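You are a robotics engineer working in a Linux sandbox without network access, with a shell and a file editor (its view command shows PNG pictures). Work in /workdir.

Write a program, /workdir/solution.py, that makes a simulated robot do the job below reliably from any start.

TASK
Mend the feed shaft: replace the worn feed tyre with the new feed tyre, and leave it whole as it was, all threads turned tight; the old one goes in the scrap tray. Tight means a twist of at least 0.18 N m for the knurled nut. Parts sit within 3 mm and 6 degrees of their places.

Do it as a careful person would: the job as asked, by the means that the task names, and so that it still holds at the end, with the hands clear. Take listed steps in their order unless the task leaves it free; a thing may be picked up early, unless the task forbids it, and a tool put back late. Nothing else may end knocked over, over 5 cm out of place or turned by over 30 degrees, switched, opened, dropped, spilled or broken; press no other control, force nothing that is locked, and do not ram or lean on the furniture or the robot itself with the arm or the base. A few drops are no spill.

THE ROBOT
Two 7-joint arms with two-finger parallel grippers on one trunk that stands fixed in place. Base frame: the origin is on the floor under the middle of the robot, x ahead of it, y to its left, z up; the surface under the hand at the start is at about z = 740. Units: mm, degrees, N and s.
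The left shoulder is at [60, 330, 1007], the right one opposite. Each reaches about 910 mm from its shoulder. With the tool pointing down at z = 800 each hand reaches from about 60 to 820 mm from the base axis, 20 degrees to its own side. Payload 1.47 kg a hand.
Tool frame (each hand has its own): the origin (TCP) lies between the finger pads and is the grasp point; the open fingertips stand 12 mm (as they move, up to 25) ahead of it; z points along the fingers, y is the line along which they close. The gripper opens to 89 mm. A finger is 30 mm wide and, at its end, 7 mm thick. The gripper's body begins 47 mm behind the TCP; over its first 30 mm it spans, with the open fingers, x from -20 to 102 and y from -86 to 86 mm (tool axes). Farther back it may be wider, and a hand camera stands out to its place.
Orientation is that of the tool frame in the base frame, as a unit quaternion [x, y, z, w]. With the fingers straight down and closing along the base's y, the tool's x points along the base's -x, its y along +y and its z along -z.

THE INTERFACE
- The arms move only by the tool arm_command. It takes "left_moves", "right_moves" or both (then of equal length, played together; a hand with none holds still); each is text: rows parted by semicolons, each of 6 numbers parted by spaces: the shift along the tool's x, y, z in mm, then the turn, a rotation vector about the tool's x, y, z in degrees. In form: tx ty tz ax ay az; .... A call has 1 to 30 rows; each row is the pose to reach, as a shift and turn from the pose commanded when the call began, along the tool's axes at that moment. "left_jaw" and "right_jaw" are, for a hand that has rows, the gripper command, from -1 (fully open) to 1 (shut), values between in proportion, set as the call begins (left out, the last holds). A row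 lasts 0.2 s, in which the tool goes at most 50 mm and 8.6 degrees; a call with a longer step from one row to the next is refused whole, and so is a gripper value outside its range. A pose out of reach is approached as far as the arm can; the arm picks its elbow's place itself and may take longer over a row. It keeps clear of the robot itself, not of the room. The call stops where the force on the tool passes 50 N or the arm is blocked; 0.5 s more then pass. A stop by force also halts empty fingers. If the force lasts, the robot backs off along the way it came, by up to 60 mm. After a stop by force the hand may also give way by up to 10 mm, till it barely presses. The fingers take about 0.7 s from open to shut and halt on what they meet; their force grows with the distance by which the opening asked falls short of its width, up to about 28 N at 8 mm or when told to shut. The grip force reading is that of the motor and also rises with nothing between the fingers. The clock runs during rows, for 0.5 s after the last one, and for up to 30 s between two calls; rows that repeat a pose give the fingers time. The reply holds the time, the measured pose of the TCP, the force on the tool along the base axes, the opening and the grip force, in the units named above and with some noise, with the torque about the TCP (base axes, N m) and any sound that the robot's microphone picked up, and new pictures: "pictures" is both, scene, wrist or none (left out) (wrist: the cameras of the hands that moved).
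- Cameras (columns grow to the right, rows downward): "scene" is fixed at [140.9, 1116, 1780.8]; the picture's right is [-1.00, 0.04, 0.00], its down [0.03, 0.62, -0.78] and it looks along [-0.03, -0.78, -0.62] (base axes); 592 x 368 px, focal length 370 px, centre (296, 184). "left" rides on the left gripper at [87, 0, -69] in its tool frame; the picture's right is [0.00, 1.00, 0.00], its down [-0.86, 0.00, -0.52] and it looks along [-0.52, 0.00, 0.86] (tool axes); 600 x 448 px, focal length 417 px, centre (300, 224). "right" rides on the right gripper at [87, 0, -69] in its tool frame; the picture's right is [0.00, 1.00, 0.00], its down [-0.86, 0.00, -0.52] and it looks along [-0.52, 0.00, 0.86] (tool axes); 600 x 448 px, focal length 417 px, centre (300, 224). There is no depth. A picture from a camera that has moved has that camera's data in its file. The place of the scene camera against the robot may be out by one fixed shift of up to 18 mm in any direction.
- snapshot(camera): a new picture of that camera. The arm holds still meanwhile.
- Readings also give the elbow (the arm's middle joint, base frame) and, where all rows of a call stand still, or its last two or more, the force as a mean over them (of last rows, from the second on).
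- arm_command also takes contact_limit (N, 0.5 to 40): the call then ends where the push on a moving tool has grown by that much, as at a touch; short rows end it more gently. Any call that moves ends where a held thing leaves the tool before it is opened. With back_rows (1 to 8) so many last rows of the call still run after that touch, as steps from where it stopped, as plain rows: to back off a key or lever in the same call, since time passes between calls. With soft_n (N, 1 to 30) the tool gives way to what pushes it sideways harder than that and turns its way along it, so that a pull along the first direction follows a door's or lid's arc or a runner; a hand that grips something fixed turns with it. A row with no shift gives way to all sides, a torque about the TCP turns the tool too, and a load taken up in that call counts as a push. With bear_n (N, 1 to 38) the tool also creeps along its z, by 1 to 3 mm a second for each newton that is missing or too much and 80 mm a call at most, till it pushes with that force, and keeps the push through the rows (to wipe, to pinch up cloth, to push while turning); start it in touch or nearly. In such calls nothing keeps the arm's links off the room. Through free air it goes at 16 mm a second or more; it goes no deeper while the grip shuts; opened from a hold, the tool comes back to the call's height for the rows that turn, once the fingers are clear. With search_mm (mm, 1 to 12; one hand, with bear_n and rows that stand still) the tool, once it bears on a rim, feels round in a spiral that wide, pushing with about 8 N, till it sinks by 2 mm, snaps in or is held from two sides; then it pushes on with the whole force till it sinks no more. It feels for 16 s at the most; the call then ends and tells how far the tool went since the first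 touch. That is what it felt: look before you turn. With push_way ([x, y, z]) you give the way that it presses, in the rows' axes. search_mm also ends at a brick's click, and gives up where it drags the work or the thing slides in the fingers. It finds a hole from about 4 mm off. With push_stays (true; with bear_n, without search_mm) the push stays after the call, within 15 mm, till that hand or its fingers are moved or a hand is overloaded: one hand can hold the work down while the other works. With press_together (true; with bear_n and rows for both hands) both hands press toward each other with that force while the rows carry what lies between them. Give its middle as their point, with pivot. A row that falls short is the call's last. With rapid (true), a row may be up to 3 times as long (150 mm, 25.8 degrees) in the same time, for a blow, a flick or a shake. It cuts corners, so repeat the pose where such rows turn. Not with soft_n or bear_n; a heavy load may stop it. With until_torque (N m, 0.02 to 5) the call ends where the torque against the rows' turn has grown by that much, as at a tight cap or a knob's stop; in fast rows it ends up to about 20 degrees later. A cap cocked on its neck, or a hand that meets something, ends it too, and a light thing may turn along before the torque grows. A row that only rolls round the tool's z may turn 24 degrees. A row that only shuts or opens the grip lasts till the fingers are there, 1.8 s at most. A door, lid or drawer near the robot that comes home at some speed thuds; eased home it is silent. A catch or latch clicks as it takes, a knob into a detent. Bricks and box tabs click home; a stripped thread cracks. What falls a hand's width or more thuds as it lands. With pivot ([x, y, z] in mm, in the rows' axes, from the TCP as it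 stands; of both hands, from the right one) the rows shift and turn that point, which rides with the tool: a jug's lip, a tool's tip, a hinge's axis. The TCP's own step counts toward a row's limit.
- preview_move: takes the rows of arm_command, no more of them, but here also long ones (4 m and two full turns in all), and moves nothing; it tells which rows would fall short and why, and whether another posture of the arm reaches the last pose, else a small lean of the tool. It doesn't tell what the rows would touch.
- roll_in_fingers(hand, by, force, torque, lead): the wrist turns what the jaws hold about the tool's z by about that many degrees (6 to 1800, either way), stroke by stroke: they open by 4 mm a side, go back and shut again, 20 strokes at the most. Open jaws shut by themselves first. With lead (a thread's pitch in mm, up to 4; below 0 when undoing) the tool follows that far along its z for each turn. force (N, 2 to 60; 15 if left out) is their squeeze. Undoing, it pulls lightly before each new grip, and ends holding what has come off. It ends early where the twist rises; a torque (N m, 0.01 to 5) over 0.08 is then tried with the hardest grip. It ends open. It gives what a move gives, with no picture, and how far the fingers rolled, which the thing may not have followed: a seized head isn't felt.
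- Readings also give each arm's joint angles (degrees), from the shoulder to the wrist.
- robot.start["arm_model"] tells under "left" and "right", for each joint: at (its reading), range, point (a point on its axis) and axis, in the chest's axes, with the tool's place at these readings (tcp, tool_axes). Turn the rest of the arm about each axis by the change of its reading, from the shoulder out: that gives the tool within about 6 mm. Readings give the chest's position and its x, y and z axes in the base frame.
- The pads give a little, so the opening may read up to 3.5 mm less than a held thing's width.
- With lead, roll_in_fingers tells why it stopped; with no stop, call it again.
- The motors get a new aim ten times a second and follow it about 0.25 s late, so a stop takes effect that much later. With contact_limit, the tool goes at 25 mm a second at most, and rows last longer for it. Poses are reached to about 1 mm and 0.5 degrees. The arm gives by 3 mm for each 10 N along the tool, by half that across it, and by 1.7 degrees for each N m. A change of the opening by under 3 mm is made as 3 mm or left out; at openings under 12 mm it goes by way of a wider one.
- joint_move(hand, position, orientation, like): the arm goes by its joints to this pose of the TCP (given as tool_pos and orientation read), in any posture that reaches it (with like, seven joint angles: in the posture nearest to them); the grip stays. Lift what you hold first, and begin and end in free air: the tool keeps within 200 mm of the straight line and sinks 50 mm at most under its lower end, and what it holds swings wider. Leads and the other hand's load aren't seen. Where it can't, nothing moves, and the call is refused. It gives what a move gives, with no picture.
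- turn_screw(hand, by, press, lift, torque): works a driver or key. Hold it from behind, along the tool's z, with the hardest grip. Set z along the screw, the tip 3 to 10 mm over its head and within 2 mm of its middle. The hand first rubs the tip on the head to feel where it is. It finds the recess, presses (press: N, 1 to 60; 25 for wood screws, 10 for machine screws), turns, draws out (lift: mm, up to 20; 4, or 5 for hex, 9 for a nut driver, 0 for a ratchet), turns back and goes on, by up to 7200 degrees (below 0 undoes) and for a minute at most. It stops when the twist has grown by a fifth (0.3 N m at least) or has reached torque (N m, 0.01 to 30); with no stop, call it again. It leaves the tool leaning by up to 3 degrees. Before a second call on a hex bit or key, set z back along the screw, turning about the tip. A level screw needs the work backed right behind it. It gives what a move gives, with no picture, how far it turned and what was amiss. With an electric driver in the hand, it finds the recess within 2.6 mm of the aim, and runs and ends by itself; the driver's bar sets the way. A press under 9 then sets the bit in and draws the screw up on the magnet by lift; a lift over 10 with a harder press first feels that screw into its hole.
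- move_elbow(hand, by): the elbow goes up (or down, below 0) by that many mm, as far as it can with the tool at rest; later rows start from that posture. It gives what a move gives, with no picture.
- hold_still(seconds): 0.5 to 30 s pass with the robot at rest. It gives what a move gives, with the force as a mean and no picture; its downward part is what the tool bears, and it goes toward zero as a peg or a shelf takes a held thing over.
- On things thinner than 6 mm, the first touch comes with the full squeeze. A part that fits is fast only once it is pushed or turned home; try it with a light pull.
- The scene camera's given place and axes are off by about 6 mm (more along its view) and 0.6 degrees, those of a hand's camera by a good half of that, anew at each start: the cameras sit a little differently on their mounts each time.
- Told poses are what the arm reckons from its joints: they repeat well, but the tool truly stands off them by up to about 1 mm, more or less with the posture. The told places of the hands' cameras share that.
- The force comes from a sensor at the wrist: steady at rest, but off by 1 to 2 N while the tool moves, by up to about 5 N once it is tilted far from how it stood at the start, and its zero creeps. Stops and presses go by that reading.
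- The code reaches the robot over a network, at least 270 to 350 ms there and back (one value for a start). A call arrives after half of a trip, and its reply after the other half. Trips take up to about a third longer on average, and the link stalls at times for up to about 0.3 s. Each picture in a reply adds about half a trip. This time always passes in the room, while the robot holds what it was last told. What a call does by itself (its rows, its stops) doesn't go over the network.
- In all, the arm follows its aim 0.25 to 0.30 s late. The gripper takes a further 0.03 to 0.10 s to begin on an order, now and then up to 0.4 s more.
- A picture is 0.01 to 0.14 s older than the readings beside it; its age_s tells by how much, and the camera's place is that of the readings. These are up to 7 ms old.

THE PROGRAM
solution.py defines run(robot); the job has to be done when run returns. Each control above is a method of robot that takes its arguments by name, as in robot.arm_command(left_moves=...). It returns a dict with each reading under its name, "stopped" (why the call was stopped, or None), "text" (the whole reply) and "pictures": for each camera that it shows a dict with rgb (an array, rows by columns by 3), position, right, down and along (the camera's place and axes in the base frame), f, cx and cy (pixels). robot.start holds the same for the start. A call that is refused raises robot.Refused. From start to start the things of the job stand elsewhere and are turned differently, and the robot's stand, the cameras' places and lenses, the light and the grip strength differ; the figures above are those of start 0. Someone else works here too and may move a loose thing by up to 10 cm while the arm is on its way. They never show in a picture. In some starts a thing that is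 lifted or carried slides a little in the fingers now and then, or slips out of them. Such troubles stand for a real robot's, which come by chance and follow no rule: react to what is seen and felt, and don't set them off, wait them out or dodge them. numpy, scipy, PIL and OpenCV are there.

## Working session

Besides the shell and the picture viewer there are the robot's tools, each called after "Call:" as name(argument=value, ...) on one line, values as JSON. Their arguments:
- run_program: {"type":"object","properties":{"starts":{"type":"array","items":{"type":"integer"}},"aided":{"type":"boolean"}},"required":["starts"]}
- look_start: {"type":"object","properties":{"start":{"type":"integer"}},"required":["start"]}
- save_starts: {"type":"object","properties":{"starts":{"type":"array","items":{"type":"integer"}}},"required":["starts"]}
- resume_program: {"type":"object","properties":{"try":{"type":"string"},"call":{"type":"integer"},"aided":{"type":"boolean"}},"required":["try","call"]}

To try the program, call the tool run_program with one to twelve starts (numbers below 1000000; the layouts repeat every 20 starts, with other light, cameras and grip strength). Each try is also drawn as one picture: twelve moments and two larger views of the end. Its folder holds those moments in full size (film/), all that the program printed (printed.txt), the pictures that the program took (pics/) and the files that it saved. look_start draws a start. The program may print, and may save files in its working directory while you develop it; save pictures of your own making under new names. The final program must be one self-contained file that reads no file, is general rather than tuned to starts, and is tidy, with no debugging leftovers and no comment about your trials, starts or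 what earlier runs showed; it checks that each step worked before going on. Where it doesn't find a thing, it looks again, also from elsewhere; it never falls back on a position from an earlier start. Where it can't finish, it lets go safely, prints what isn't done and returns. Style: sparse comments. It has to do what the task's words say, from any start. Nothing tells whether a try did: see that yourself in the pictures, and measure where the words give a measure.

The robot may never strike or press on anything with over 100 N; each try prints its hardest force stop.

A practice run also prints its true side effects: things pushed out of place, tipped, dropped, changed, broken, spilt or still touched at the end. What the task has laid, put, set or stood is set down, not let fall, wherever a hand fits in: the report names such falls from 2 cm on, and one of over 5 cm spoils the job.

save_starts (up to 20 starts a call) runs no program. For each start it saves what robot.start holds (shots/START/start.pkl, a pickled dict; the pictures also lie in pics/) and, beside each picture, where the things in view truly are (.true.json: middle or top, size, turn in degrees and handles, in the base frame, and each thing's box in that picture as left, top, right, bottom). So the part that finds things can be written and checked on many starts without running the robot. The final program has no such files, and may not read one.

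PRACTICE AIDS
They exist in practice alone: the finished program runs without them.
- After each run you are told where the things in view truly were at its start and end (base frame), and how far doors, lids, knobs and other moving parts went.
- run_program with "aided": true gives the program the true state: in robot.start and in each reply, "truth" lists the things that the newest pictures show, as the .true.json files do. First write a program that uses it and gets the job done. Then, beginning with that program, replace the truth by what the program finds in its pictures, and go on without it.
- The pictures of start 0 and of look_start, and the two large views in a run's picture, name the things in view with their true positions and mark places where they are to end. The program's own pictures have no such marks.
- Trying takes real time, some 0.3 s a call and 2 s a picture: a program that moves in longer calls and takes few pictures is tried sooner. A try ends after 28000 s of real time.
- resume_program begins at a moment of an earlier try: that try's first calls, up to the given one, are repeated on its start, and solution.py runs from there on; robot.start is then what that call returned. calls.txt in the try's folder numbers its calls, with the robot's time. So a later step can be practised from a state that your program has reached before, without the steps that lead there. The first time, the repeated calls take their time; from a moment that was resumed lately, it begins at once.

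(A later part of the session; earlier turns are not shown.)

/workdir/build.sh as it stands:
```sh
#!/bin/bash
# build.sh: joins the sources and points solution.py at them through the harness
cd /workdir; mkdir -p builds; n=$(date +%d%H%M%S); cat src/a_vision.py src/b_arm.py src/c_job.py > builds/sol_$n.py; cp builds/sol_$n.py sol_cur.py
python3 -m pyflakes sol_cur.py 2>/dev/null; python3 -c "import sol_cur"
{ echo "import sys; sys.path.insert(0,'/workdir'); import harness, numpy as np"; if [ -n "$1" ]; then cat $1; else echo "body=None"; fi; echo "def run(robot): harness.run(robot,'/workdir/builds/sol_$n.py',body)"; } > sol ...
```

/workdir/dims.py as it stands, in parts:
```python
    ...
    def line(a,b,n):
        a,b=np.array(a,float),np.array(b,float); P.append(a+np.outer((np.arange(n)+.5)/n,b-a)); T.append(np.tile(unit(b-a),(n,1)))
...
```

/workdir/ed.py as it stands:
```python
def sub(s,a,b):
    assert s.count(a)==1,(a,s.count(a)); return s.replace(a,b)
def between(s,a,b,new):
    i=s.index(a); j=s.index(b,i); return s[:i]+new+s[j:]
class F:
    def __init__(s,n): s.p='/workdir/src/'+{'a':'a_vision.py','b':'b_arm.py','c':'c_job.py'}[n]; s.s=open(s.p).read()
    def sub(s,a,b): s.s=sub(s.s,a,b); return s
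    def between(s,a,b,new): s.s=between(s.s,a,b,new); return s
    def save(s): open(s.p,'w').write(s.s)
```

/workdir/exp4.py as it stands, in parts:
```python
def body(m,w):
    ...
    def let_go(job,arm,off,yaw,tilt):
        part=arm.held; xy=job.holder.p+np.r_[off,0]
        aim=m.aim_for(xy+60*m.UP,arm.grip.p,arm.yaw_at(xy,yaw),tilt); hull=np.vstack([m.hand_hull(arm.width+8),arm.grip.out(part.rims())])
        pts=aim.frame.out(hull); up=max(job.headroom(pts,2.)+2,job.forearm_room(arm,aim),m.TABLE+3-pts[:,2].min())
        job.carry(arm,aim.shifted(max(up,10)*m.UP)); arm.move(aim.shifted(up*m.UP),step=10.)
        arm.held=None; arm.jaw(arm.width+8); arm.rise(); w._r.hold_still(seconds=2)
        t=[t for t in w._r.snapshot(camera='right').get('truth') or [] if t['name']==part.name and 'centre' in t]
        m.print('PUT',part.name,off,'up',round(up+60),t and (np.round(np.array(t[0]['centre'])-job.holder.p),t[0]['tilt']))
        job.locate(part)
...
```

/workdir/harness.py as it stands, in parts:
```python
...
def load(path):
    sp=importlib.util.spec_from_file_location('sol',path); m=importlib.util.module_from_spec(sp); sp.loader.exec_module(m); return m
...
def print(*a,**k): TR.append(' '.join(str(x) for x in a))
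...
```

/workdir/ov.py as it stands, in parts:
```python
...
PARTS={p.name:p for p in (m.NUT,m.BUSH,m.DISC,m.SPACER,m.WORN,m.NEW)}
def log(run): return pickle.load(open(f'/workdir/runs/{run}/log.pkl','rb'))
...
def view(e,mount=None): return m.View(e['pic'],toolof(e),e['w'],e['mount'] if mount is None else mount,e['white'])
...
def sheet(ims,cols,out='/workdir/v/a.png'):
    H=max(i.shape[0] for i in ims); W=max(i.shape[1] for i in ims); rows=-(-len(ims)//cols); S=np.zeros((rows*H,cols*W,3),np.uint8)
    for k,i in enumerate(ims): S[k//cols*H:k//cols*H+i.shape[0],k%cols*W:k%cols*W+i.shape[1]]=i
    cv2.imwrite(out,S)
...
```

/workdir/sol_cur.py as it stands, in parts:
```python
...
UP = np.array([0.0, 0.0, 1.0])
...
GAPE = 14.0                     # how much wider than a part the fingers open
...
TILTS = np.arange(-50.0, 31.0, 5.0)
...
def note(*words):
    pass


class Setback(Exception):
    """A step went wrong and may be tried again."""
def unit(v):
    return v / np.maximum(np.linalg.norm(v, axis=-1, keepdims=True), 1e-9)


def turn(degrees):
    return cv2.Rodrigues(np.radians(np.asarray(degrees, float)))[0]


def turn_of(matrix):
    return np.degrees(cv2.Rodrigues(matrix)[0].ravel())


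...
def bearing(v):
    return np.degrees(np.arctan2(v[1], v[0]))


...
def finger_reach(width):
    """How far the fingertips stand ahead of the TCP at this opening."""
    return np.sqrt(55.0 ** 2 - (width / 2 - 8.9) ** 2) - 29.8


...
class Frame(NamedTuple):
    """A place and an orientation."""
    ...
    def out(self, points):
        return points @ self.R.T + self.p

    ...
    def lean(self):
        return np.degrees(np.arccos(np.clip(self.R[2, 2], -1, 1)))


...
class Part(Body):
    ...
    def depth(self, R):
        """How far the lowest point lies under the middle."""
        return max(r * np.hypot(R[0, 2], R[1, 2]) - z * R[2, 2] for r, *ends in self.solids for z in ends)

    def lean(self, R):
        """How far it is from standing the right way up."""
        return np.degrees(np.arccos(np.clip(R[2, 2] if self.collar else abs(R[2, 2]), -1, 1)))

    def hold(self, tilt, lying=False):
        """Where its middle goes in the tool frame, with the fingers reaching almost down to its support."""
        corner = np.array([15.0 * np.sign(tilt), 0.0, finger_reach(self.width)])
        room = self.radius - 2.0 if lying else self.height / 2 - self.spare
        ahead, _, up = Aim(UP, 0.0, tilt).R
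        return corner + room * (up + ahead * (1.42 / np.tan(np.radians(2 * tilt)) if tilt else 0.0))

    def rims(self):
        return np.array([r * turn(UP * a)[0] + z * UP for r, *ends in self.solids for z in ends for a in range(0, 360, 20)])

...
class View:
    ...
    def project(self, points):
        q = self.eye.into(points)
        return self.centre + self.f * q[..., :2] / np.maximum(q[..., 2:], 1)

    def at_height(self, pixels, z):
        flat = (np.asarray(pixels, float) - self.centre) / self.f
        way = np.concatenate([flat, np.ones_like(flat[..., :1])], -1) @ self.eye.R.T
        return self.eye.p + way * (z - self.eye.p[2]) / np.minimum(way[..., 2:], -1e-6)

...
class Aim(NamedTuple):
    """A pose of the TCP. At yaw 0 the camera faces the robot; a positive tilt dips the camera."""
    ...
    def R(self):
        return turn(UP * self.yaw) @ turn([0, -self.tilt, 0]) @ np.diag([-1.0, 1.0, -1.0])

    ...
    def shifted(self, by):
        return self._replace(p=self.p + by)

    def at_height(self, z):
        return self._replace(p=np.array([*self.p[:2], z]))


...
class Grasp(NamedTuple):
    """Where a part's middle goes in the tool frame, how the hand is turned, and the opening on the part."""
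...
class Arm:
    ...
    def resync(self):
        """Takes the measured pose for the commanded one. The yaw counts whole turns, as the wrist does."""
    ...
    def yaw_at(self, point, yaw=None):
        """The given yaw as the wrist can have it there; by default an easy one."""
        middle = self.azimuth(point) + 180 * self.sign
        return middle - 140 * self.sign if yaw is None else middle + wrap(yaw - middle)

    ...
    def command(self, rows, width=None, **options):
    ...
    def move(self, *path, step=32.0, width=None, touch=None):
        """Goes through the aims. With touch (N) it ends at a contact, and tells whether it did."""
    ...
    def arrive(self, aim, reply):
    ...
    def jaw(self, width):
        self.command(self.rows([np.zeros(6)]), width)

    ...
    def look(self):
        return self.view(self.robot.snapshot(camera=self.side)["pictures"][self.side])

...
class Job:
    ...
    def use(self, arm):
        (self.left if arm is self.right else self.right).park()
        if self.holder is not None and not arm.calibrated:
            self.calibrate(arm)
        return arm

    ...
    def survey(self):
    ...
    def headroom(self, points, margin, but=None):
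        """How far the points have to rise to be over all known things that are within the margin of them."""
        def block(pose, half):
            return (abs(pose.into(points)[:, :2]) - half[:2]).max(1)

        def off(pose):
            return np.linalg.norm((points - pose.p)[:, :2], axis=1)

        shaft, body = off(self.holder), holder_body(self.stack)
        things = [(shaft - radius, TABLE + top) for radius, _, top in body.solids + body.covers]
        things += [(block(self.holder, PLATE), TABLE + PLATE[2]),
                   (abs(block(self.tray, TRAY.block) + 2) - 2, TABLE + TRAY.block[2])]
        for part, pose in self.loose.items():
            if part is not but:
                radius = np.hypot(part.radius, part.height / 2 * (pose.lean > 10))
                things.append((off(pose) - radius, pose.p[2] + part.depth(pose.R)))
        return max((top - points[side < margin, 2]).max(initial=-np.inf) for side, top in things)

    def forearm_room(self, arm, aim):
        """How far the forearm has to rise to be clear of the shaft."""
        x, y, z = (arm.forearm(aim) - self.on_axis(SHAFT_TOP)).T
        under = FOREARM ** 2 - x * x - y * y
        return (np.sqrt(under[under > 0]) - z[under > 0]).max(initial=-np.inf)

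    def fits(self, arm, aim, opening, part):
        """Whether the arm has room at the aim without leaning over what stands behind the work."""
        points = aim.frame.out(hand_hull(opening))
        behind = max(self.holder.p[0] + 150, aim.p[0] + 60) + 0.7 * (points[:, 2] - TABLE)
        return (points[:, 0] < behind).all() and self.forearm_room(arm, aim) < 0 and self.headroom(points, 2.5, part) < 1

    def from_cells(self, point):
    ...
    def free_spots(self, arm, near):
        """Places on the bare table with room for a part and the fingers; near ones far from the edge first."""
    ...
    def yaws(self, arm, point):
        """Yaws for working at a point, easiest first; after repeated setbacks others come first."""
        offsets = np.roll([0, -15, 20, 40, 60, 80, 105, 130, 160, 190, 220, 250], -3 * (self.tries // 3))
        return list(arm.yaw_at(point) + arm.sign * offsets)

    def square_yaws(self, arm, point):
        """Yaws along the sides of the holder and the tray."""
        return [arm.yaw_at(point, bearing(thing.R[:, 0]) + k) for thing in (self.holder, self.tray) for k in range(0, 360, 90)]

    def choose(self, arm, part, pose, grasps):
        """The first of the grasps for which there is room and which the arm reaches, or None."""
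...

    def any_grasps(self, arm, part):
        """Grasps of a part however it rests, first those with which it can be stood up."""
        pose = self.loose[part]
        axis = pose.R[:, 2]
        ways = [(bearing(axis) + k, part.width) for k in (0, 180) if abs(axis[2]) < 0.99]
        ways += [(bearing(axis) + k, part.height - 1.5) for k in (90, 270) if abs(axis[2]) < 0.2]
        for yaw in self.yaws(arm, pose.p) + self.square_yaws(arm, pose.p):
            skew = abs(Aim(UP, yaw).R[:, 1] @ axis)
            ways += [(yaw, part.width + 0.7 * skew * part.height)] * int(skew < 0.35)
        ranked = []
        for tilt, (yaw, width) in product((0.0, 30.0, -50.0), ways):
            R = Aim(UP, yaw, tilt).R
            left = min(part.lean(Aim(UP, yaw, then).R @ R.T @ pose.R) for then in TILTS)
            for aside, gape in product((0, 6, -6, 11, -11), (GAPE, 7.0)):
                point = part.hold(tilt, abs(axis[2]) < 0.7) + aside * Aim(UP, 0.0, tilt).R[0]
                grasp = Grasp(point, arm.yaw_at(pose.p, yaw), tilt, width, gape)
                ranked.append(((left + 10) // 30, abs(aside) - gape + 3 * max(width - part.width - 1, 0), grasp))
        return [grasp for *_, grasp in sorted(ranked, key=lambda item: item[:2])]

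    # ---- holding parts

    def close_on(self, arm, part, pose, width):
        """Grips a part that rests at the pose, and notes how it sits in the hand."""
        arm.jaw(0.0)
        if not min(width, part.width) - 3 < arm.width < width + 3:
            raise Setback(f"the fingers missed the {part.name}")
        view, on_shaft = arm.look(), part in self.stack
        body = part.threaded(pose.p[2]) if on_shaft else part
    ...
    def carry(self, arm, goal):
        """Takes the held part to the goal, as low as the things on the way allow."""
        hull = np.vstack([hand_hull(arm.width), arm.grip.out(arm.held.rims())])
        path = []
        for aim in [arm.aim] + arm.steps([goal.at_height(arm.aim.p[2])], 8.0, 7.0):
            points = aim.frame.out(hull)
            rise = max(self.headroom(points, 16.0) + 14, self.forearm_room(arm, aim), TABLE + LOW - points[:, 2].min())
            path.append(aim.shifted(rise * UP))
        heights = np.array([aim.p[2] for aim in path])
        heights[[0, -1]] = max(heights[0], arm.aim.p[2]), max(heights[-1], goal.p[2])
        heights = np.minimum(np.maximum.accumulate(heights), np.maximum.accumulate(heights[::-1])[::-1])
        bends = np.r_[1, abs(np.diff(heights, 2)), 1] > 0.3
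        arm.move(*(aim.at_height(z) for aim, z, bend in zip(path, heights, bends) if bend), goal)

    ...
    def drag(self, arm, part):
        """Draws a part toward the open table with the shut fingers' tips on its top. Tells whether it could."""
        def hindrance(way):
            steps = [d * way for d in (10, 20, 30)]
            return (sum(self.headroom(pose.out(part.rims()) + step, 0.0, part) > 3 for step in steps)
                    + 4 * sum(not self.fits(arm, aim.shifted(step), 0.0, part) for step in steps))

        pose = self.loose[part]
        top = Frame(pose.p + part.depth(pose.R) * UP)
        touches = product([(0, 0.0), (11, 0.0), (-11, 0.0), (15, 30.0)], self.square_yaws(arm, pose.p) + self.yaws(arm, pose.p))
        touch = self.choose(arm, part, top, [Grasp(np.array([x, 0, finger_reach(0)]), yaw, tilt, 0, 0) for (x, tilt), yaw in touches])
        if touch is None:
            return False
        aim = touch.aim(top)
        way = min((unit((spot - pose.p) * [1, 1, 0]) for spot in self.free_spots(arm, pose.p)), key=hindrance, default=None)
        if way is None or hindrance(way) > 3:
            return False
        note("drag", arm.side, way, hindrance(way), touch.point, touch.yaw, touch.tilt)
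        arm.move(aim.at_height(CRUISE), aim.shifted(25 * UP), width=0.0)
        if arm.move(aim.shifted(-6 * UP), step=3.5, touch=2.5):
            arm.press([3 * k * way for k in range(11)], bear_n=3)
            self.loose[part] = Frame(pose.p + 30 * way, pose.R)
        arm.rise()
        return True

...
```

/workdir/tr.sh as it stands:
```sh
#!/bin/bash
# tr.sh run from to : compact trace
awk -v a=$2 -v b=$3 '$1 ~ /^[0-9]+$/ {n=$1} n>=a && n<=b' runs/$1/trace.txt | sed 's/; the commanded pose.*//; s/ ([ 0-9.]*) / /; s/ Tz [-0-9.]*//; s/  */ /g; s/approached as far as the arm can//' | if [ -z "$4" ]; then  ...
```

View /workdir/v/a.png

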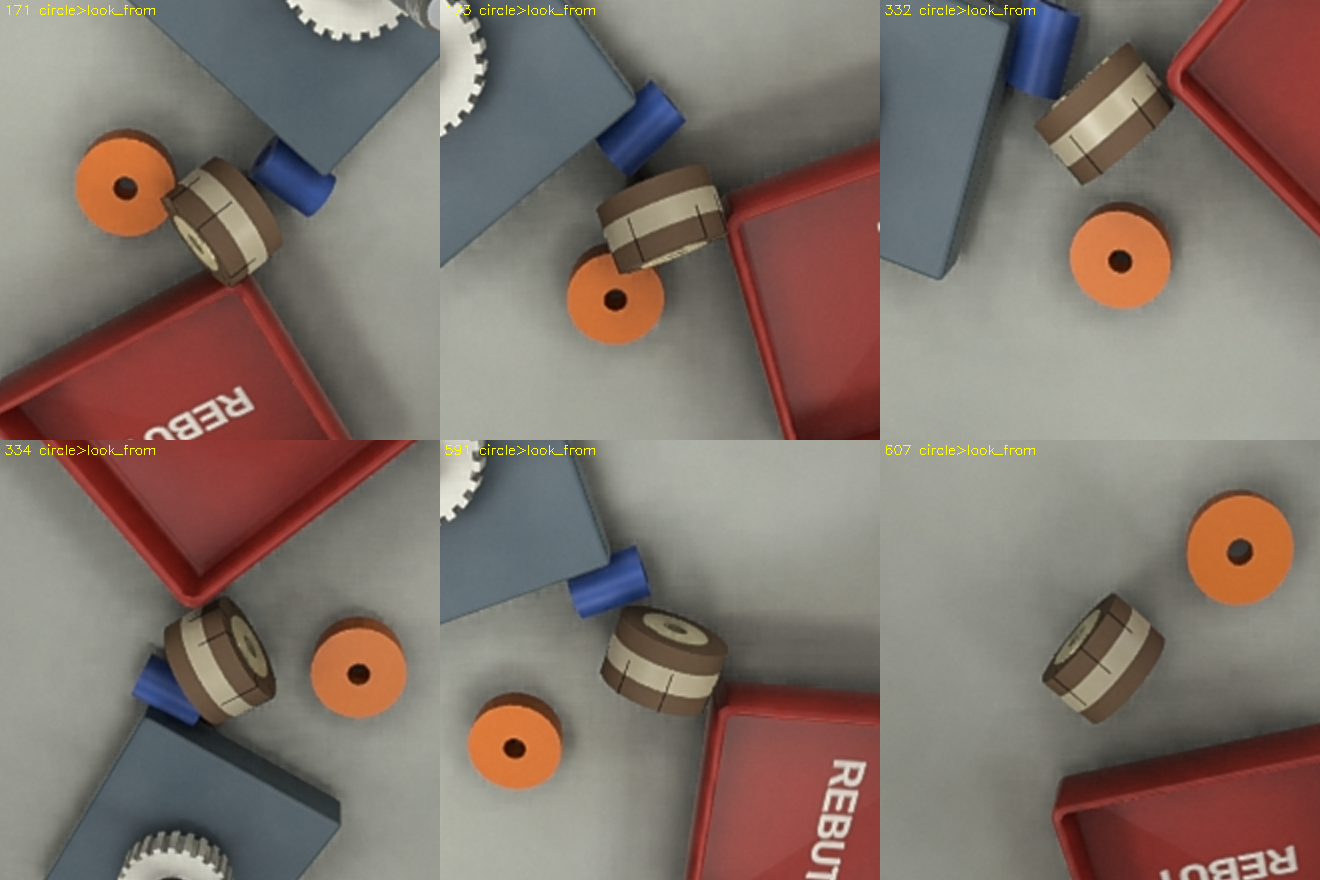

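```bash
cd /workdir && cat > e5.py <<'EOF'
from ed import *
c=F('c')
c.between('    def any_grasps(self, arm, part):','    # ---- holding parts',
'''    def any_grasps(self, arm, part):
        """Grasps of a part however it rests, first those with which it can be stood up."""
        pose = self.loose[part]
        axis = pose.R[:, 2]
        lying = abs(axis[2]) < 0.7
        # Each way is a yaw, the opening on the part, and how much higher than usual the fingers may stay.
        high = (part.radius if lying else part.height / 2) - 6
        ways = [(bearing(axis) + k, part.width, high) for k in (0, 180) if abs(axis[2]) < 0.99]
        ways += [(bearing(axis) + k, part.height - 1.5, 2 * part.radius - 12) for k in (90, 270) if abs(axis[2]) < 0.2]
        for yaw in self.yaws(arm, pose.p) + self.square_yaws(arm, pose.p):
            skew = abs(Aim(UP, yaw).R[:, 1] @ axis)
            if skew < 0.35:
                ways.append((yaw, part.width + 0.7 * skew * part.height, high))
        ranked = []
        for tilt, (yaw, width, high) in product((0.0, 30.0, -50.0), ways):
            R, (ahead, _, up) = Aim(UP, yaw, tilt).R, Aim(UP, 0.0, tilt).R
            left = min(part.lean(Aim(UP, yaw, then).R @ R.T @ pose.R) for then in TILTS)
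            shifts = [(aside, 0) for aside in (0, 6, -6, 11, -11)] + [(aside, high) for aside in (0, 6, -6) if high > 4]
            for (aside, rise), gape in product(shifts, (GAPE, 7.0)):
                grasp = Grasp(part.hold(tilt, lying) + aside * ahead - rise * up, arm.yaw_at(pose.p, yaw), tilt, width, gape)
                awkward = abs(aside) + 0.6 * rise - gape + 3 * max(width - part.width - 1, 0)
                ranked.append(((left + 10) // 30, awkward, grasp))
        return [grasp for *_, grasp in sorted(ranked, key=lambda item: item[:2])]

''')
c.sub('''"""How far the points have to rise to be over all known things that are within the margin of them."""''','''"""How far each point has to rise to be over all known things that are within the margin of it."""''')
c.sub('''return max((top - points[side < margin, 2]).max(initial=-np.inf) for side, top in things)''','''return np.max([np.where(side < margin, top - points[:, 2], -np.inf) for side, top in things], 0)''')
c.sub('''        return (points[:, 0] < behind).all() and self.forearm_room(arm, aim) < 0 and self.headroom(points, 2.5, part) < 1
''','''        clear = (points[:, 0] < behind) & (self.headroom(points, 2.5, part) < 1)
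        return clear.all() and self.forearm_room(arm, aim) < 0
''')
c.sub('self.headroom(points, 16.0) + 14','self.headroom(points, 16.0).max() + 14')
c.between('''        def hindrance(way):''','''        note("drag"''','''        def hindrance(way):
            return sum((self.headroom(pose.out(part.rims()) + d * way, 0.0, part) > 3).sum() / d for d in (8, 16, 30))

        pose = self.loose[part]
        top = Frame(pose.p + part.depth(pose.R) * UP)
        tips = product([(0, 0.0), (11, 0.0), (-11, 0.0), (15, 30.0)], self.square_yaws(arm, pose.p) + self.yaws(arm, pose.p))
        touch = self.choose(arm, part, top, [Grasp(np.array([x, 0, finger_reach(0)]), yaw, tilt, 0, 0) for (x, tilt), yaw in tips])
        if touch is None:
            return False
        aim = touch.aim(top)
        ways = [unit((spot - pose.p) * [1, 1, 0]) for spot in self.free_spots(arm, pose.p)]
        ways = [way for way in ways if all(self.fits(arm, aim.shifted(d * way), 0.0, part) for d in (15, 30))]
        if not ways:
            return False
        way = min(ways, key=hindrance)
''')
c.save()
EOF
python3 e5.py; sed -i 's/job.headroom(pts,2.)+2/job.headroom(pts,2.).max()+2/' exp4.py; ./build.sh; cat > t10.py <<'EOF'
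from ov import *
import glob,time
for f in sorted(glob.glob('v/case_*.pkl')):
    H,T,st,loose,name=pickle.load(open(f,'rb')); p=PARTS[name]
    j=m.Job.__new__(m.Job); j.holder,j.tray,j.stack,j.loose,j.tries=H,T,[PARTS[n] for n in st],{PARTS[n]:P for n,P in loose.items()},0
    A=m.Arm.__new__(m.Arm); A.sign=-1; A.shoulder=np.array([60.,-330]); pose=j.loose[p]; t0=time.time()
    gs=j.any_grasps(A,p); ok=[k for k,g in enumerate(gs) if j.fits(A,g.aim(pose),g.width+g.gape,p)]
    if not ok or ok[0]>3: print(f[7:-4],np.round(pose.p-H.p),round(pose.lean),len(ok),len(gs),ok and (ok[0],np.round(gs[ok[0]].point),gs[ok[0]][2:]),'%.1fs'%(time.time()-t0))
EOF
python3 t10.py; ./tr.sh 018_start13 56 66 q 220
```

```text
10_nut_608 [ 4. 40. 30.] 0 42 600 (25, array([ 8.,  0., 22.]), (30.0, np.float64(28.000000000000025), 14.0)) 1.2s
10_spacer_620 [15. 85.  9.] 90 12 216 (133, array([ 6.,  0., 18.]), (0.0, 24.5, 14.0)) 0.5s
10_tyre_788 [ 183. -101.   19.] 90 128 576 (55, array([ 0.,  0., 28.]), (30.0, 38.0, 14.0)) 1.5s
11_bush_674 [169.   6.  10.] 90 202 480 (256, array([ 0.,  0., 16.]), (0.0, 20.4, 14.0)) 1.1s
11_bush_676 [171.   6.  10.] 90 234 528 (288, array([ 0.,  0., 16.]), (0.0, 20.4, 14.0)) 1.1s
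11_disc_699 [194.  90.  17.] 90 224 480 (256, array([0., 0., 9.]), (0.0, 33.4, 14.0)) 1.0s
11_nut_460 [-44. -79.   7.] 180 96 600 (11, array([ 8.,  0., 22.]), (30.0, np.float64(28.000000000000046), 14.0)) 1.2s
12_disc_457 [  2. -88.   5.] 0 25 600 (12, array([ 0.,  0., 20.]), (0.0, np.float64(33.400000000000006), 14.0)) 1.3s
12_spacer_413 [-43. -78.   8.] 90 11 276 (70, array([-3.,  0., 28.]), (30.0, 16.4, 7.0)) 0.6s
13_disc_520 [ 15. -91.   6.] 0 66 600 (9, array([ 0.,  0., 20.]), (0.0, np.float64(33.40000000000001), 14.0)) 1.2s
13_spacer_488 [-17. -31.  35.] 0 16 960 (213, array([-7.,  0., 24.]), (-50.0, np.float64(16.400000000000084), 14.0)) 2.1s
13_tyre_538 [ 34. -75.  11.] 0 8 960 (105, array([-14.,   0.,  20.]), (-50.0, np.float64(38.00000000000005), 14.0)) 2.2s
1_bush_544 [39. 25. 29.] 0 28 600 (27, array([ 8.,  0., 23.]), (30.0, np.float64(20.400000000000034), 14.0)) 1.3s
1_tyre_510 [  5. -77.  20.] 90 63 576 (34, array([-15.,   0.,  18.]), (-50.0, 38.0, 14.0)) 1.5s
7_bush_459 [-46.  68.  10.] 90 3 288 (240, array([ 4.,  0., 33.]), (30.0, 13.5, 14.0)) 0.6s
7_disc_506 [  2. 137.  12.] 90 100 384 (70, array([-4.,  0., 31.]), (30.0, 33.4, 14.0)) 0.9s
7_spacer_498 [ -6. -44.  34.] 0 106 960 (31, array([ 7.,  0., 22.]), (30.0, np.float64(16.40000000000003), 14.0)) 2.3s
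7_tyre_482 [-22. -83.  11.] 0 174 960 (11, array([ 0.,  0., 15.]), (0.0, np.float64(38.00000000000006), 14.0)) 2.5s
7_tyre_506 [ 2. 49. 34.] 0 173 960 (24, array([ 4.,  0., 20.]), (30.0, np.float64(38.8), 14.0)) 2.5s
 56 123.5 r take_off>unscrew>roll [504.8, -60.3, 906.8] F[1.1, 0.1, -0.2] w28.4 q[-35, 49, 85, 107, -51, 75, -129] 
 57 124.7 r take_off>unscrew>move [505.2, -60.4, 909.7] F[0.3, 0.0, -0.4] w28.4 q[-35, 49, 85, 107, -51, 75, -129] 
 * pull 2.9
 58 125.8 r take_off>close_on>jaw [505.1, -60.4, 909.5] F[0.3, 0.0, -0.3] w28.4 q[-35, 49, 85, 107, -51, 75, -129] 
 59 look#15 right take_off>close_on>look [knurled nut [505.0, -60.0, 890.0] tilt 0 yaw 35.0]
 60 129.2 r strip>take_off>move [504.9, -59.9, 928.1] F[0.1, 0.0, -0.6] w28.4 q[-35, 48, 87, 105, -49, 77, -130] 
 61 132.3 r strip>carry>move [441.7, -49.4, 829.6] F[0.2, 0.1, -0.5] w28.4 q[-35, 47, 80, 122, -55, 62, -105] 
 62 134.6 r strip>move [447.6, -46.9, 786.2] F[-4.6, -9.6, 33.1] w28.4 q[-31, 48, 72, 124, -63, 54, -100] 
!!!!!! setback: the right arm fell short of its aim: out of reach
 64 139.8 r put_aside>carry>move [492.1, -166.2, 781.7] F[0.0, 0.1, -0.4] w28.4 q[-46, 49, 71, 122, -56, 58, -103] 
!!!!!! setback: the right arm fell short of its aim: out of reach
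 66 141.6 r put_aside>carry>move [495.0, -164.4, 801.6] F[0.1, -0.1, -0.3] w28.4 q[-48, 46, 74, 124, -56, 57, -101] 
```

```bash
cd /workdir && grep -h -B1 "fell short" runs/01[5-8]*/trace.txt | grep -v "setback\|^--" | sed 's/ q\[[^]]*\]//; s/ Tz [-0-9.]*//; s/ ([ 0-9.]*) / /' | cut -c1-330 | awk 'NR%1==0' | tail -42
```

```text
 199  388.1 r recover>move [649.0, -58.0, 926.7] F[-0.1, 0.4, -0.4] w7.9 right hand out of reach, approached as far as the arm can: row 4 (row 4: the arm is stretched; short by 16.0 mm and 0.0 degrees)
 255  508.8 l locate>look_from>move [152.8, -217.7, 958.0] F[-0.7, -0.5, -0.1] w70.0 left hand out of reach, approached as far as the arm can: row 18 (row 18: the arm would meet the other arm; short by 23.0 mm and 3.0 degrees)
 612 1111.9 r locate>look_from>move [670.2, -150.2, 941.1] F[0.1, 0.4, -0.1] w69.5 right hand out of reach, approached as far as the arm can: row 3 (row 3: the arm is stretched; short by 3.0 mm and 7.0 degrees)
 639 1171.2 r locate>look_from>move [570.7, -66.3, 942.0] F[-0.1, 0.4, 0.1] w69.9 right hand out of reach, approached as far as the arm can: row 8 (row 8: joint 6 at its end (1 is at the shoulder); short by 5.0 mm and 9.0 degrees)
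 640 1174.2 r withdraw>park>move [375.1, -341.3, 1023.7] F[-0.1, 0.4, 0.0] w69.9 right hand out of reach, approached as far as the arm can: row 10 (row 10: joint 6, 7 at its end (1 is at the shoulder); short by 21.0 mm and 4.0 degrees)
 641 1175.5 r withdraw>park>move [374.5, -341.9, 1024.7] F[-0.1, 0.5, 0.1] w69.9 right hand out of reach, approached as far as the arm can: row 2 (row 2: joint 6, 7 at its end (1 is at the shoulder); short by 37.0 mm and 7.0 degrees)
 642 1176.8 r withdraw>park>move [373.5, -341.6, 1024.8] F[-0.1, 0.4, 0.2] w69.9 right hand out of reach, approached as far as the arm can: row 2 (row 2: joint 6, 7 at its end (1 is at the shoulder); short by 36.0 mm and 7.0 degrees)
 643 1178.1 r withdraw>park>move [372.4, -342.3, 1023.7] F[-0.1, 0.4, 0.2] w69.9 right hand out of reach, approached as far as the arm can: row 2 (row 2: joint 6, 7 at its end (1 is at the shoulder); short by 36.0 mm and 7.0 degrees)
 644 1179.3 r withdraw>park>move [371.0, -342.6, 1023.5] F[-0.1, 0.2, 0.1] w69.9 right hand out of reach, approached as far as the arm can: row 2 (row 2: joint 6, 7 at its end (1 is at the shoulder); short by 36.0 mm and 7.0 degrees)
 645 1180.6 r withdraw>park>move [371.1, -342.7, 1023.5] F[-0.1, 0.4, -0.1] w69.9 right hand out of reach, approached as far as the arm can: row 2 (row 2: joint 6, 7 at its end (1 is at the shoulder); short by 37.0 mm and 7.0 degrees)
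 646 1181.9 r withdraw>park>move [369.7, -343.4, 1023.7] F[0.0, 0.5, 0.1] w69.9 right hand out of reach, approached as far as the arm can: row 2 (row 2: joint 6, 7 at its end (1 is at the shoulder); short by 36.0 mm and 7.0 degrees)
 647 1183.1 r withdraw>park>move [368.5, -344.3, 1022.6] F[0.0, 0.3, 0.1] w69.9 right hand out of reach, approached as far as the arm can: row 2 (row 2: joint 6, 7 at its end (1 is at the shoulder); short by 36.0 mm and 7.0 degrees)
 438  904.8 r look_from>refold>move [502.2, 157.1, 1046.2] F[0.7, -0.6, -0.7] w88.9 right hand out of reach, approached as far as the arm can: row 1 (row 1: the arm is stretched; short by 15.0 mm and 0.0 degrees)
 439  905.9 r look_from>refold>move [502.1, 156.8, 1048.1] F[0.8, -0.6, -0.6] w88.9 right hand out of reach, approached as far as the arm can: row 1 (row 1: the arm is stretched; short by 12.0 mm and 0.0 degrees)
 440  907.0 r look_from>refold>move [501.6, 156.6, 1049.0] F[0.7, -0.6, -0.6] w88.9 right hand out of reach, approached as far as the arm can: row 1 (row 1: the arm is stretched; short by 11.0 mm and 0.0 degrees)
 652  994.8 r locate>look_from>move [548.4, 173.9, 941.9] F[1.3, -0.7, 1.9] w70.3 right hand out of reach, approached as far as the arm can: row 2 (row 2: the arm is stretched; short by 3.0 mm and 7.0 degrees)
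 713 1051.6 r locate>look_from>move [541.8, 171.8, 941.5] F[1.5, -0.5, 1.5] w70.0 right hand out of reach, approached as far as the arm can: row 2 (row 2: the arm is stretched; short by 1.0 mm and 4.0 degrees)
 830 1206.2 l locate>look_from>move [778.5, 44.9, 941.4] F[-0.3, 0.9, 0.2] w70.0 left hand out of reach, approached as far as the arm can: row 5 (row 5: the arm is stretched; short by 11.0 mm and 7.0 degrees)
 196  328.8 r thread_on>carry>move [594.5, 93.3, 810.3] F[0.4, 0.1, 0.3] w40.0 right hand out of reach, approached as far as the arm can: row 7 (row 7: the arm is stretched; short by 3.0 mm and 4.0 degrees)
 144  271.9 r shift>pick>move [606.8, 146.1, 807.4] F[0.2, 2.1, 0.3] w52.4 the right forearm leant on something, up to 58 N | hardest press of base, trunk or arm so far: 57 N | stops so far: 1 | stopped in row 10 (right hand): the arm was blocked (forearm on something outside); the commanded pose is now the measured one
 170  304.2 r shift>pick>move [609.0, 142.4, 819.5] F[0.3, 2.0, 0.1] w52.4 the right forearm leant on something, up to 56 N | hardest press of base, trunk or arm so far: 57 N | stops so far: 2 | stopped in row 7 (right hand): the arm was blocked (forearm on something outside); the commanded pose is now the measured one
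  62  134.6 r strip>move [447.6, -46.9, 786.2] F[-4.6, -9.6, 33.1] w28.4 
  64  139.8 r put_aside>carry>move [492.1, -166.2, 781.7] F[0.0, 0.1, -0.4] w28.4 
  87  174.8 r strip>carry>move [521.0, -3.5, 864.0] F[0.0, 0.2, -0.5] w20.8 right hand out of reach, approached as far as the arm can: row 9 (row 9: the arm is stretched; short by 10.0 mm and 2.0 degrees)
  83  196.1 r strip>carry>move [523.3, -47.3, 860.1] F[0.5, 0.7, -0.7] w20.4 right hand out of reach, approached as far as the arm can: row 10 (row 10: the arm is stretched; short by 5.0 mm and 4.0 degrees)
  61  124.3 r strip>move [498.1, -47.6, 786.7] F[-7.1, -5.1, 28.2] w28.1 
  63  128.9 r put_aside>carry>move [552.5, 44.3, 778.3] F[0.4, -0.3, -0.6] w28.1 
  86  169.2 r strip>carry>move [567.3, -18.0, 904.2] F[0.5, -0.4, -0.3] w20.5 right hand out of reach, approached as far as the arm can: row 7 (row 7: the arm is stretched; short by 6.0 mm and 3.0 degrees)
 123  235.9 r strip>carry>move [556.0, -117.4, 876.2] F[0.6, -0.1, -0.3] w16.8 right hand out of reach, approached as far as the arm can: row 10 (row 10: the arm is stretched; short by 12.0 mm and 7.0 degrees)
  61  132.7 r strip>move [498.0, -147.4, 786.3] F[-5.3, -6.7, 34.0] w27.6 
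  63  137.2 r put_aside>carry>move [549.3, -50.4, 779.9] F[-0.3, 0.2, -0.1] w27.6 
  86  174.6 r strip>carry>move [569.9, -105.4, 877.8] F[-0.6, -0.2, 0.3] w20.0 right hand out of reach, approached as far as the arm can: row 9 (row 9: the arm is stretched; short by 15.0 mm and 5.0 degrees)
 127  246.2 r strip>rise>move [552.6, -226.9, 907.2] F[-0.2, -1.2, 1.6] w24.4 right hand out of reach, approached as far as the arm can: row 1 (row 1: the arm is stretched; short by 11.0 mm and 0.0 degrees)
```

```bash
cd /workdir && cat > e6.py <<'EOF'
from ed import *
b=F('b')
b.between('    def arrive(self, aim, reply):','    def jaw(self',
'''    def arrive(self, aim, reply):
        miss, twist = self.tool.p - aim.p, turn_of(self.tool.R @ aim.R.T)
        cut_short = reply["stopped"] or "out of reach" in reply["text"]
        # Rows are relative, so a lasting miss in free air is an error in the reckoned command.
        share = 1.0 if cut_short else 0.35 * (np.linalg.norm(self.force) < 3)
        self.aim, self.commanded = aim, Frame(aim.p + share * miss, turn(share * twist) @ aim.R)
        if reply["stopped"] or np.linalg.norm(miss) > 6 or np.linalg.norm(twist) > 4:
            if cut_short:
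                self.resync()
            self.strained = True
            raise Setback(f"the {self.side} arm fell short of its aim: {reply['stopped'] or 'out of reach'}")

''')
b.save()
EOF
python3 e6.py; cat > exp5.py <<'EOF'
def body(m,w):
    j=m.Job(w); j.survey(); a=j.right; H=j.holder.p
    for yaw,ds in((0,(40,50,60,68,76,84,92)),(-90,(70,80,90,100)),(-45,(70,80,90))):
        for d in ds:
            top=m.Aim(np.r_[H[0]-d,H[1],m.CRUISE],a.yaw_at(H,yaw)); a.move(top,width=28.)
            hit=a.move(top.at_height(m.TABLE+(28 if d>75 else 52)),step=5.,touch=2.)
            m.print('yaw',yaw,'d',d,'hit',hit,'nut top behind tcp %.0f'%(m.SHAFT_TOP-a.tool.p[2]),'edge at',d-15,a.force,w.last['right_wrist_torque'])
            a.move(top)
EOF
./build.sh exp5.py
```

```text
(no output)
```

Call:
run_program(starts=[24], aided=true)

```text
start 24: the program ran to its end; ended at 106 s after 38 calls; force stops 1, the hardest at 50 N; side effects: none; picture: runs/019_start24/film.png
truly, at the start (base frame, mm): drive gear middle [555.0, -60.0, 774.0], turned -90.0 degrees; new feed tyre middle [537.0, 145.0, 752.0], turned 96.0 degrees; long spacer middle [555.0, -60.0, 831.0], turned -90.0 degrees; guide disc middle [555.0, -60.0, 850.0], turned -90.0 degrees; brass bush middle [555.0, -60.0, 864.0], turned -90.0 degrees; knurled nut middle [555.0, -60.0, 879.0], turned -90.0 degrees; worn feed tyre middle [555.0, -60.0, 806.0], turned -90.0 degrees; scrap tray inside top [670.0, -212.0, 743.0], turned -89.0 degrees; shaft holder middle [555.0, -60.0, 813.0], turned -90.0 degrees
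truly, at the end (base frame, mm): drive gear middle [555.0, -60.0, 774.0], turned -90.0 degrees; new feed tyre middle [537.0, 145.0, 752.0], turned 96.0 degrees; long spacer middle [555.0, -60.0, 831.0], turned -90.0 degrees; guide disc middle [555.0, -60.0, 850.0], turned -90.0 degrees; brass bush middle [555.0, -60.0, 864.0], turned -90.0 degrees; knurled nut middle [555.0, -60.0, 879.0], turned -90.0 degrees; worn feed tyre middle [555.0, -60.0, 806.0], turned -90.0 degrees; scrap tray inside top [670.0, -212.0, 743.0], turned -89.0 degrees; shaft holder middle [555.0, -60.0, 813.0], turned -90.0 degrees; scrap tray middle [670.0, -212.0, 754.0], turned -89.0 degrees; leaflet middle [864.0, 7.0, 873.0], turned -93.0 degrees
[14 t32] yaw 0 d 40 hit True nut top behind tcp 82 edge at 25 [-0.5  0.   1.1] [-0.01, -0.05, 0.0]
[17 t41] yaw 0 d 50 hit True nut top behind tcp 82 edge at 35 [ 0.   0.1 -0.1] [-0.01, 0.0, 0.0]
[20 t51] yaw 0 d 60 hit True nut top behind tcp 82 edge at 45 [-0.1  0.2  0. ] [-0.02, -0.01, 0.0]
[23 t60] yaw 0 d 68 hit True nut top behind tcp 82 edge at 53 [-1.8  0.2  0.9] [-0.01, -0.18, 0.03]
[27 t72] yaw 0 d 76 hit False nut top behind tcp 118 edge at 61 [-0.1  0.1  0. ] [-0.01, -0.01, -0.01]
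[31 t84] yaw 0 d 84 hit False nut top behind tcp 119 edge at 69 [ 0.1 -0.1  0.3] [0.01, 0.02, 0.0]
[35 t96] yaw 0 d 92 hit False nut top behind tcp 119 edge at 77 [0.3 0.  0. ] [0.0, 0.05, -0.01]
Traceback (most recent call last):
  File "/workdir/harness.py", line 49, in run
    try: (body or (lambda m,w:m.run(w)))(m,w)
         ~~~~~~~~~~~~~~~~~~~~~~~~~~~~~~~^^^^^
  File "solution.py", line 7, in body
    hit=a.move(top.at_height(m.TABLE+(28 if d>75 else 52)),step=5.,touch=2.)
  File "/workdir/builds/sol_01200835.py", line 749, in move
    self.arrive(chunk[-1], reply)
    ~~~~~~~~~~~^^^^^^^^^^^^^^^^^^
  File "/workdir/builds/sol_01200835.py", line 762, in arrive
    raise Setback(f"the {self.side} arm fell short of its aim: {reply['stopped'] or 'out of reach'}")
sol.Setback: the right arm fell short of its aim: stopped in row 21 (right hand): the force on the tool passed its limit at 50 N (the readings are from after the stop); the commanded pose is now the measured one
real 99 s, sim 106 s, 38 calls
```

```bash
cd /workdir && cat > exp5.py <<'EOF'
def body(m,w):
    j=m.Job(w); j.survey(); j.use(j.left); l=j.left; r=j.right
    p=np.array([400,300,1090.]); l.rise(); l.move(m.Aim(p,l.yaw_at(p,-90))); l.move(m.Aim(p,l.aim.yaw,50))
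    q=np.array([400,40,1010.]); out=[]
    for yaw,wd in((0,16.),(-90,16.),(-90,30.),(-90,52.),(-180,52.),(-45,30.)):
        r.move(m.Aim(q,r.yaw_at(q,yaw)),width=wd); r.jaw(wd); l.look(); out.append((tuple(r.tool),r.width))
    import pickle; pickle.dump(out,open('hand.pkl','wb'))
EOF
./build.sh exp5.py
```

```text
(no output)
```

Call:
run_program(starts=[24], aided=true)

```text
start 24: the program ran to its end; ended at 74 s after 38 calls; force stops 0; side effects: none; picture: runs/020_start24/film.png
truly, at the start (base frame, mm): drive gear middle [555.0, -60.0, 774.0], turned -90.0 degrees; new feed tyre middle [537.0, 145.0, 752.0], turned 96.0 degrees; long spacer middle [555.0, -60.0, 831.0], turned -90.0 degrees; guide disc middle [555.0, -60.0, 850.0], turned -90.0 degrees; brass bush middle [555.0, -60.0, 864.0], turned -90.0 degrees; knurled nut middle [555.0, -60.0, 879.0], turned -90.0 degrees; worn feed tyre middle [555.0, -60.0, 806.0], turned -90.0 degrees; scrap tray inside top [670.0, -212.0, 743.0], turned -89.0 degrees; shaft holder middle [555.0, -60.0, 813.0], turned -90.0 degrees
truly, at the end (base frame, mm): drive gear middle [555.0, -60.0, 774.0], turned -90.0 degrees; short spacer middle [555.0, -60.0, 787.0], turned -90.0 degrees; new feed tyre middle [537.0, 145.0, 752.0], turned 96.0 degrees; long spacer middle [555.0, -60.0, 831.0], turned -90.0 degrees; guide disc middle [555.0, -60.0, 850.0], turned -90.0 degrees; brass bush middle [555.0, -60.0, 864.0], turned -90.0 degrees; knurled nut middle [555.0, -60.0, 879.0], turned -90.0 degrees; worn feed tyre middle [555.0, -60.0, 806.0], turned -90.0 degrees; scrap tray inside top [670.0, -212.0, 743.0], turned -89.0 degrees; shaft holder middle [555.0, -60.0, 813.0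], turned -90.0 degrees; folder parts board middle [643.0, 359.0, 744.0], turned -90.0 degrees
real 66 s, sim 74 s, 38 calls
```

```bash
cd /workdir && cat > t11.py <<'EOF'
from ov import *
L=log('020_start24')[-6:]; H=pickle.load(open('runs/020_start24/hand.pkl','rb')); ims=[]
for e,(T,wd) in zip(L,H):
    v=view(e); T=m.Frame(*T); sc=2.5
    im=cv2.resize(e['pic']['rgb'][...,::-1].copy(),None,fx=sc,fy=sc,interpolation=cv2.INTER_CUBIC); im=(255*(im/255.)**.6).astype(np.uint8)
    P=lambda p:tuple(int(c) for c in v.project(p)*sc)
    for a in range(-100,101,20):
        cv2.line(im,P(T.p+[a,0,-40]),P(T.p+[a,0,200]),(0,255,255) if a else (0,0,255),1); cv2.putText(im,str(a),P(T.p+[a+6,0,-50]),0,.4,(0,255,255),1)
    for z in range(-40,201,20):
        cv2.line(im,P(T.p+[-100,0,z]),P(T.p+[100,0,z]),(0,255,255) if z else (0,0,255),1); cv2.putText(im,str(z),P(T.p+[-102,0,z]),0,.4,(0,255,255),1)
    c=P(T.p+[0,0,70]); im=im[max(0,c[1]-350):c[1]+330,max(0,c[0]-300):c[0]+330].copy(); cv2.putText(im,f'w {wd}',(5,15),0,.5,(0,0,255),1); ims.append(im); print(v.eye.p,T.p)
sheet(ims,3)
EOF
python3 t11.py
```

```text
[ 401.11  407.21 1061.47] [ 399.7   39.9 1009. ]
[ 401.01  407.31 1061.47] [ 400.4   39.5 1010. ]
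[ 401.01  407.31 1061.47] [ 399.4   39.7 1010.1]
[ 401.01  407.31 1061.47] [ 400.2   39.7 1010. ]
[ 401.01  407.31 1061.47] [ 400.2   40.1 1009.9]
[ 401.01  407.21 1061.47] [ 400.2   39.9 1009.8]
```

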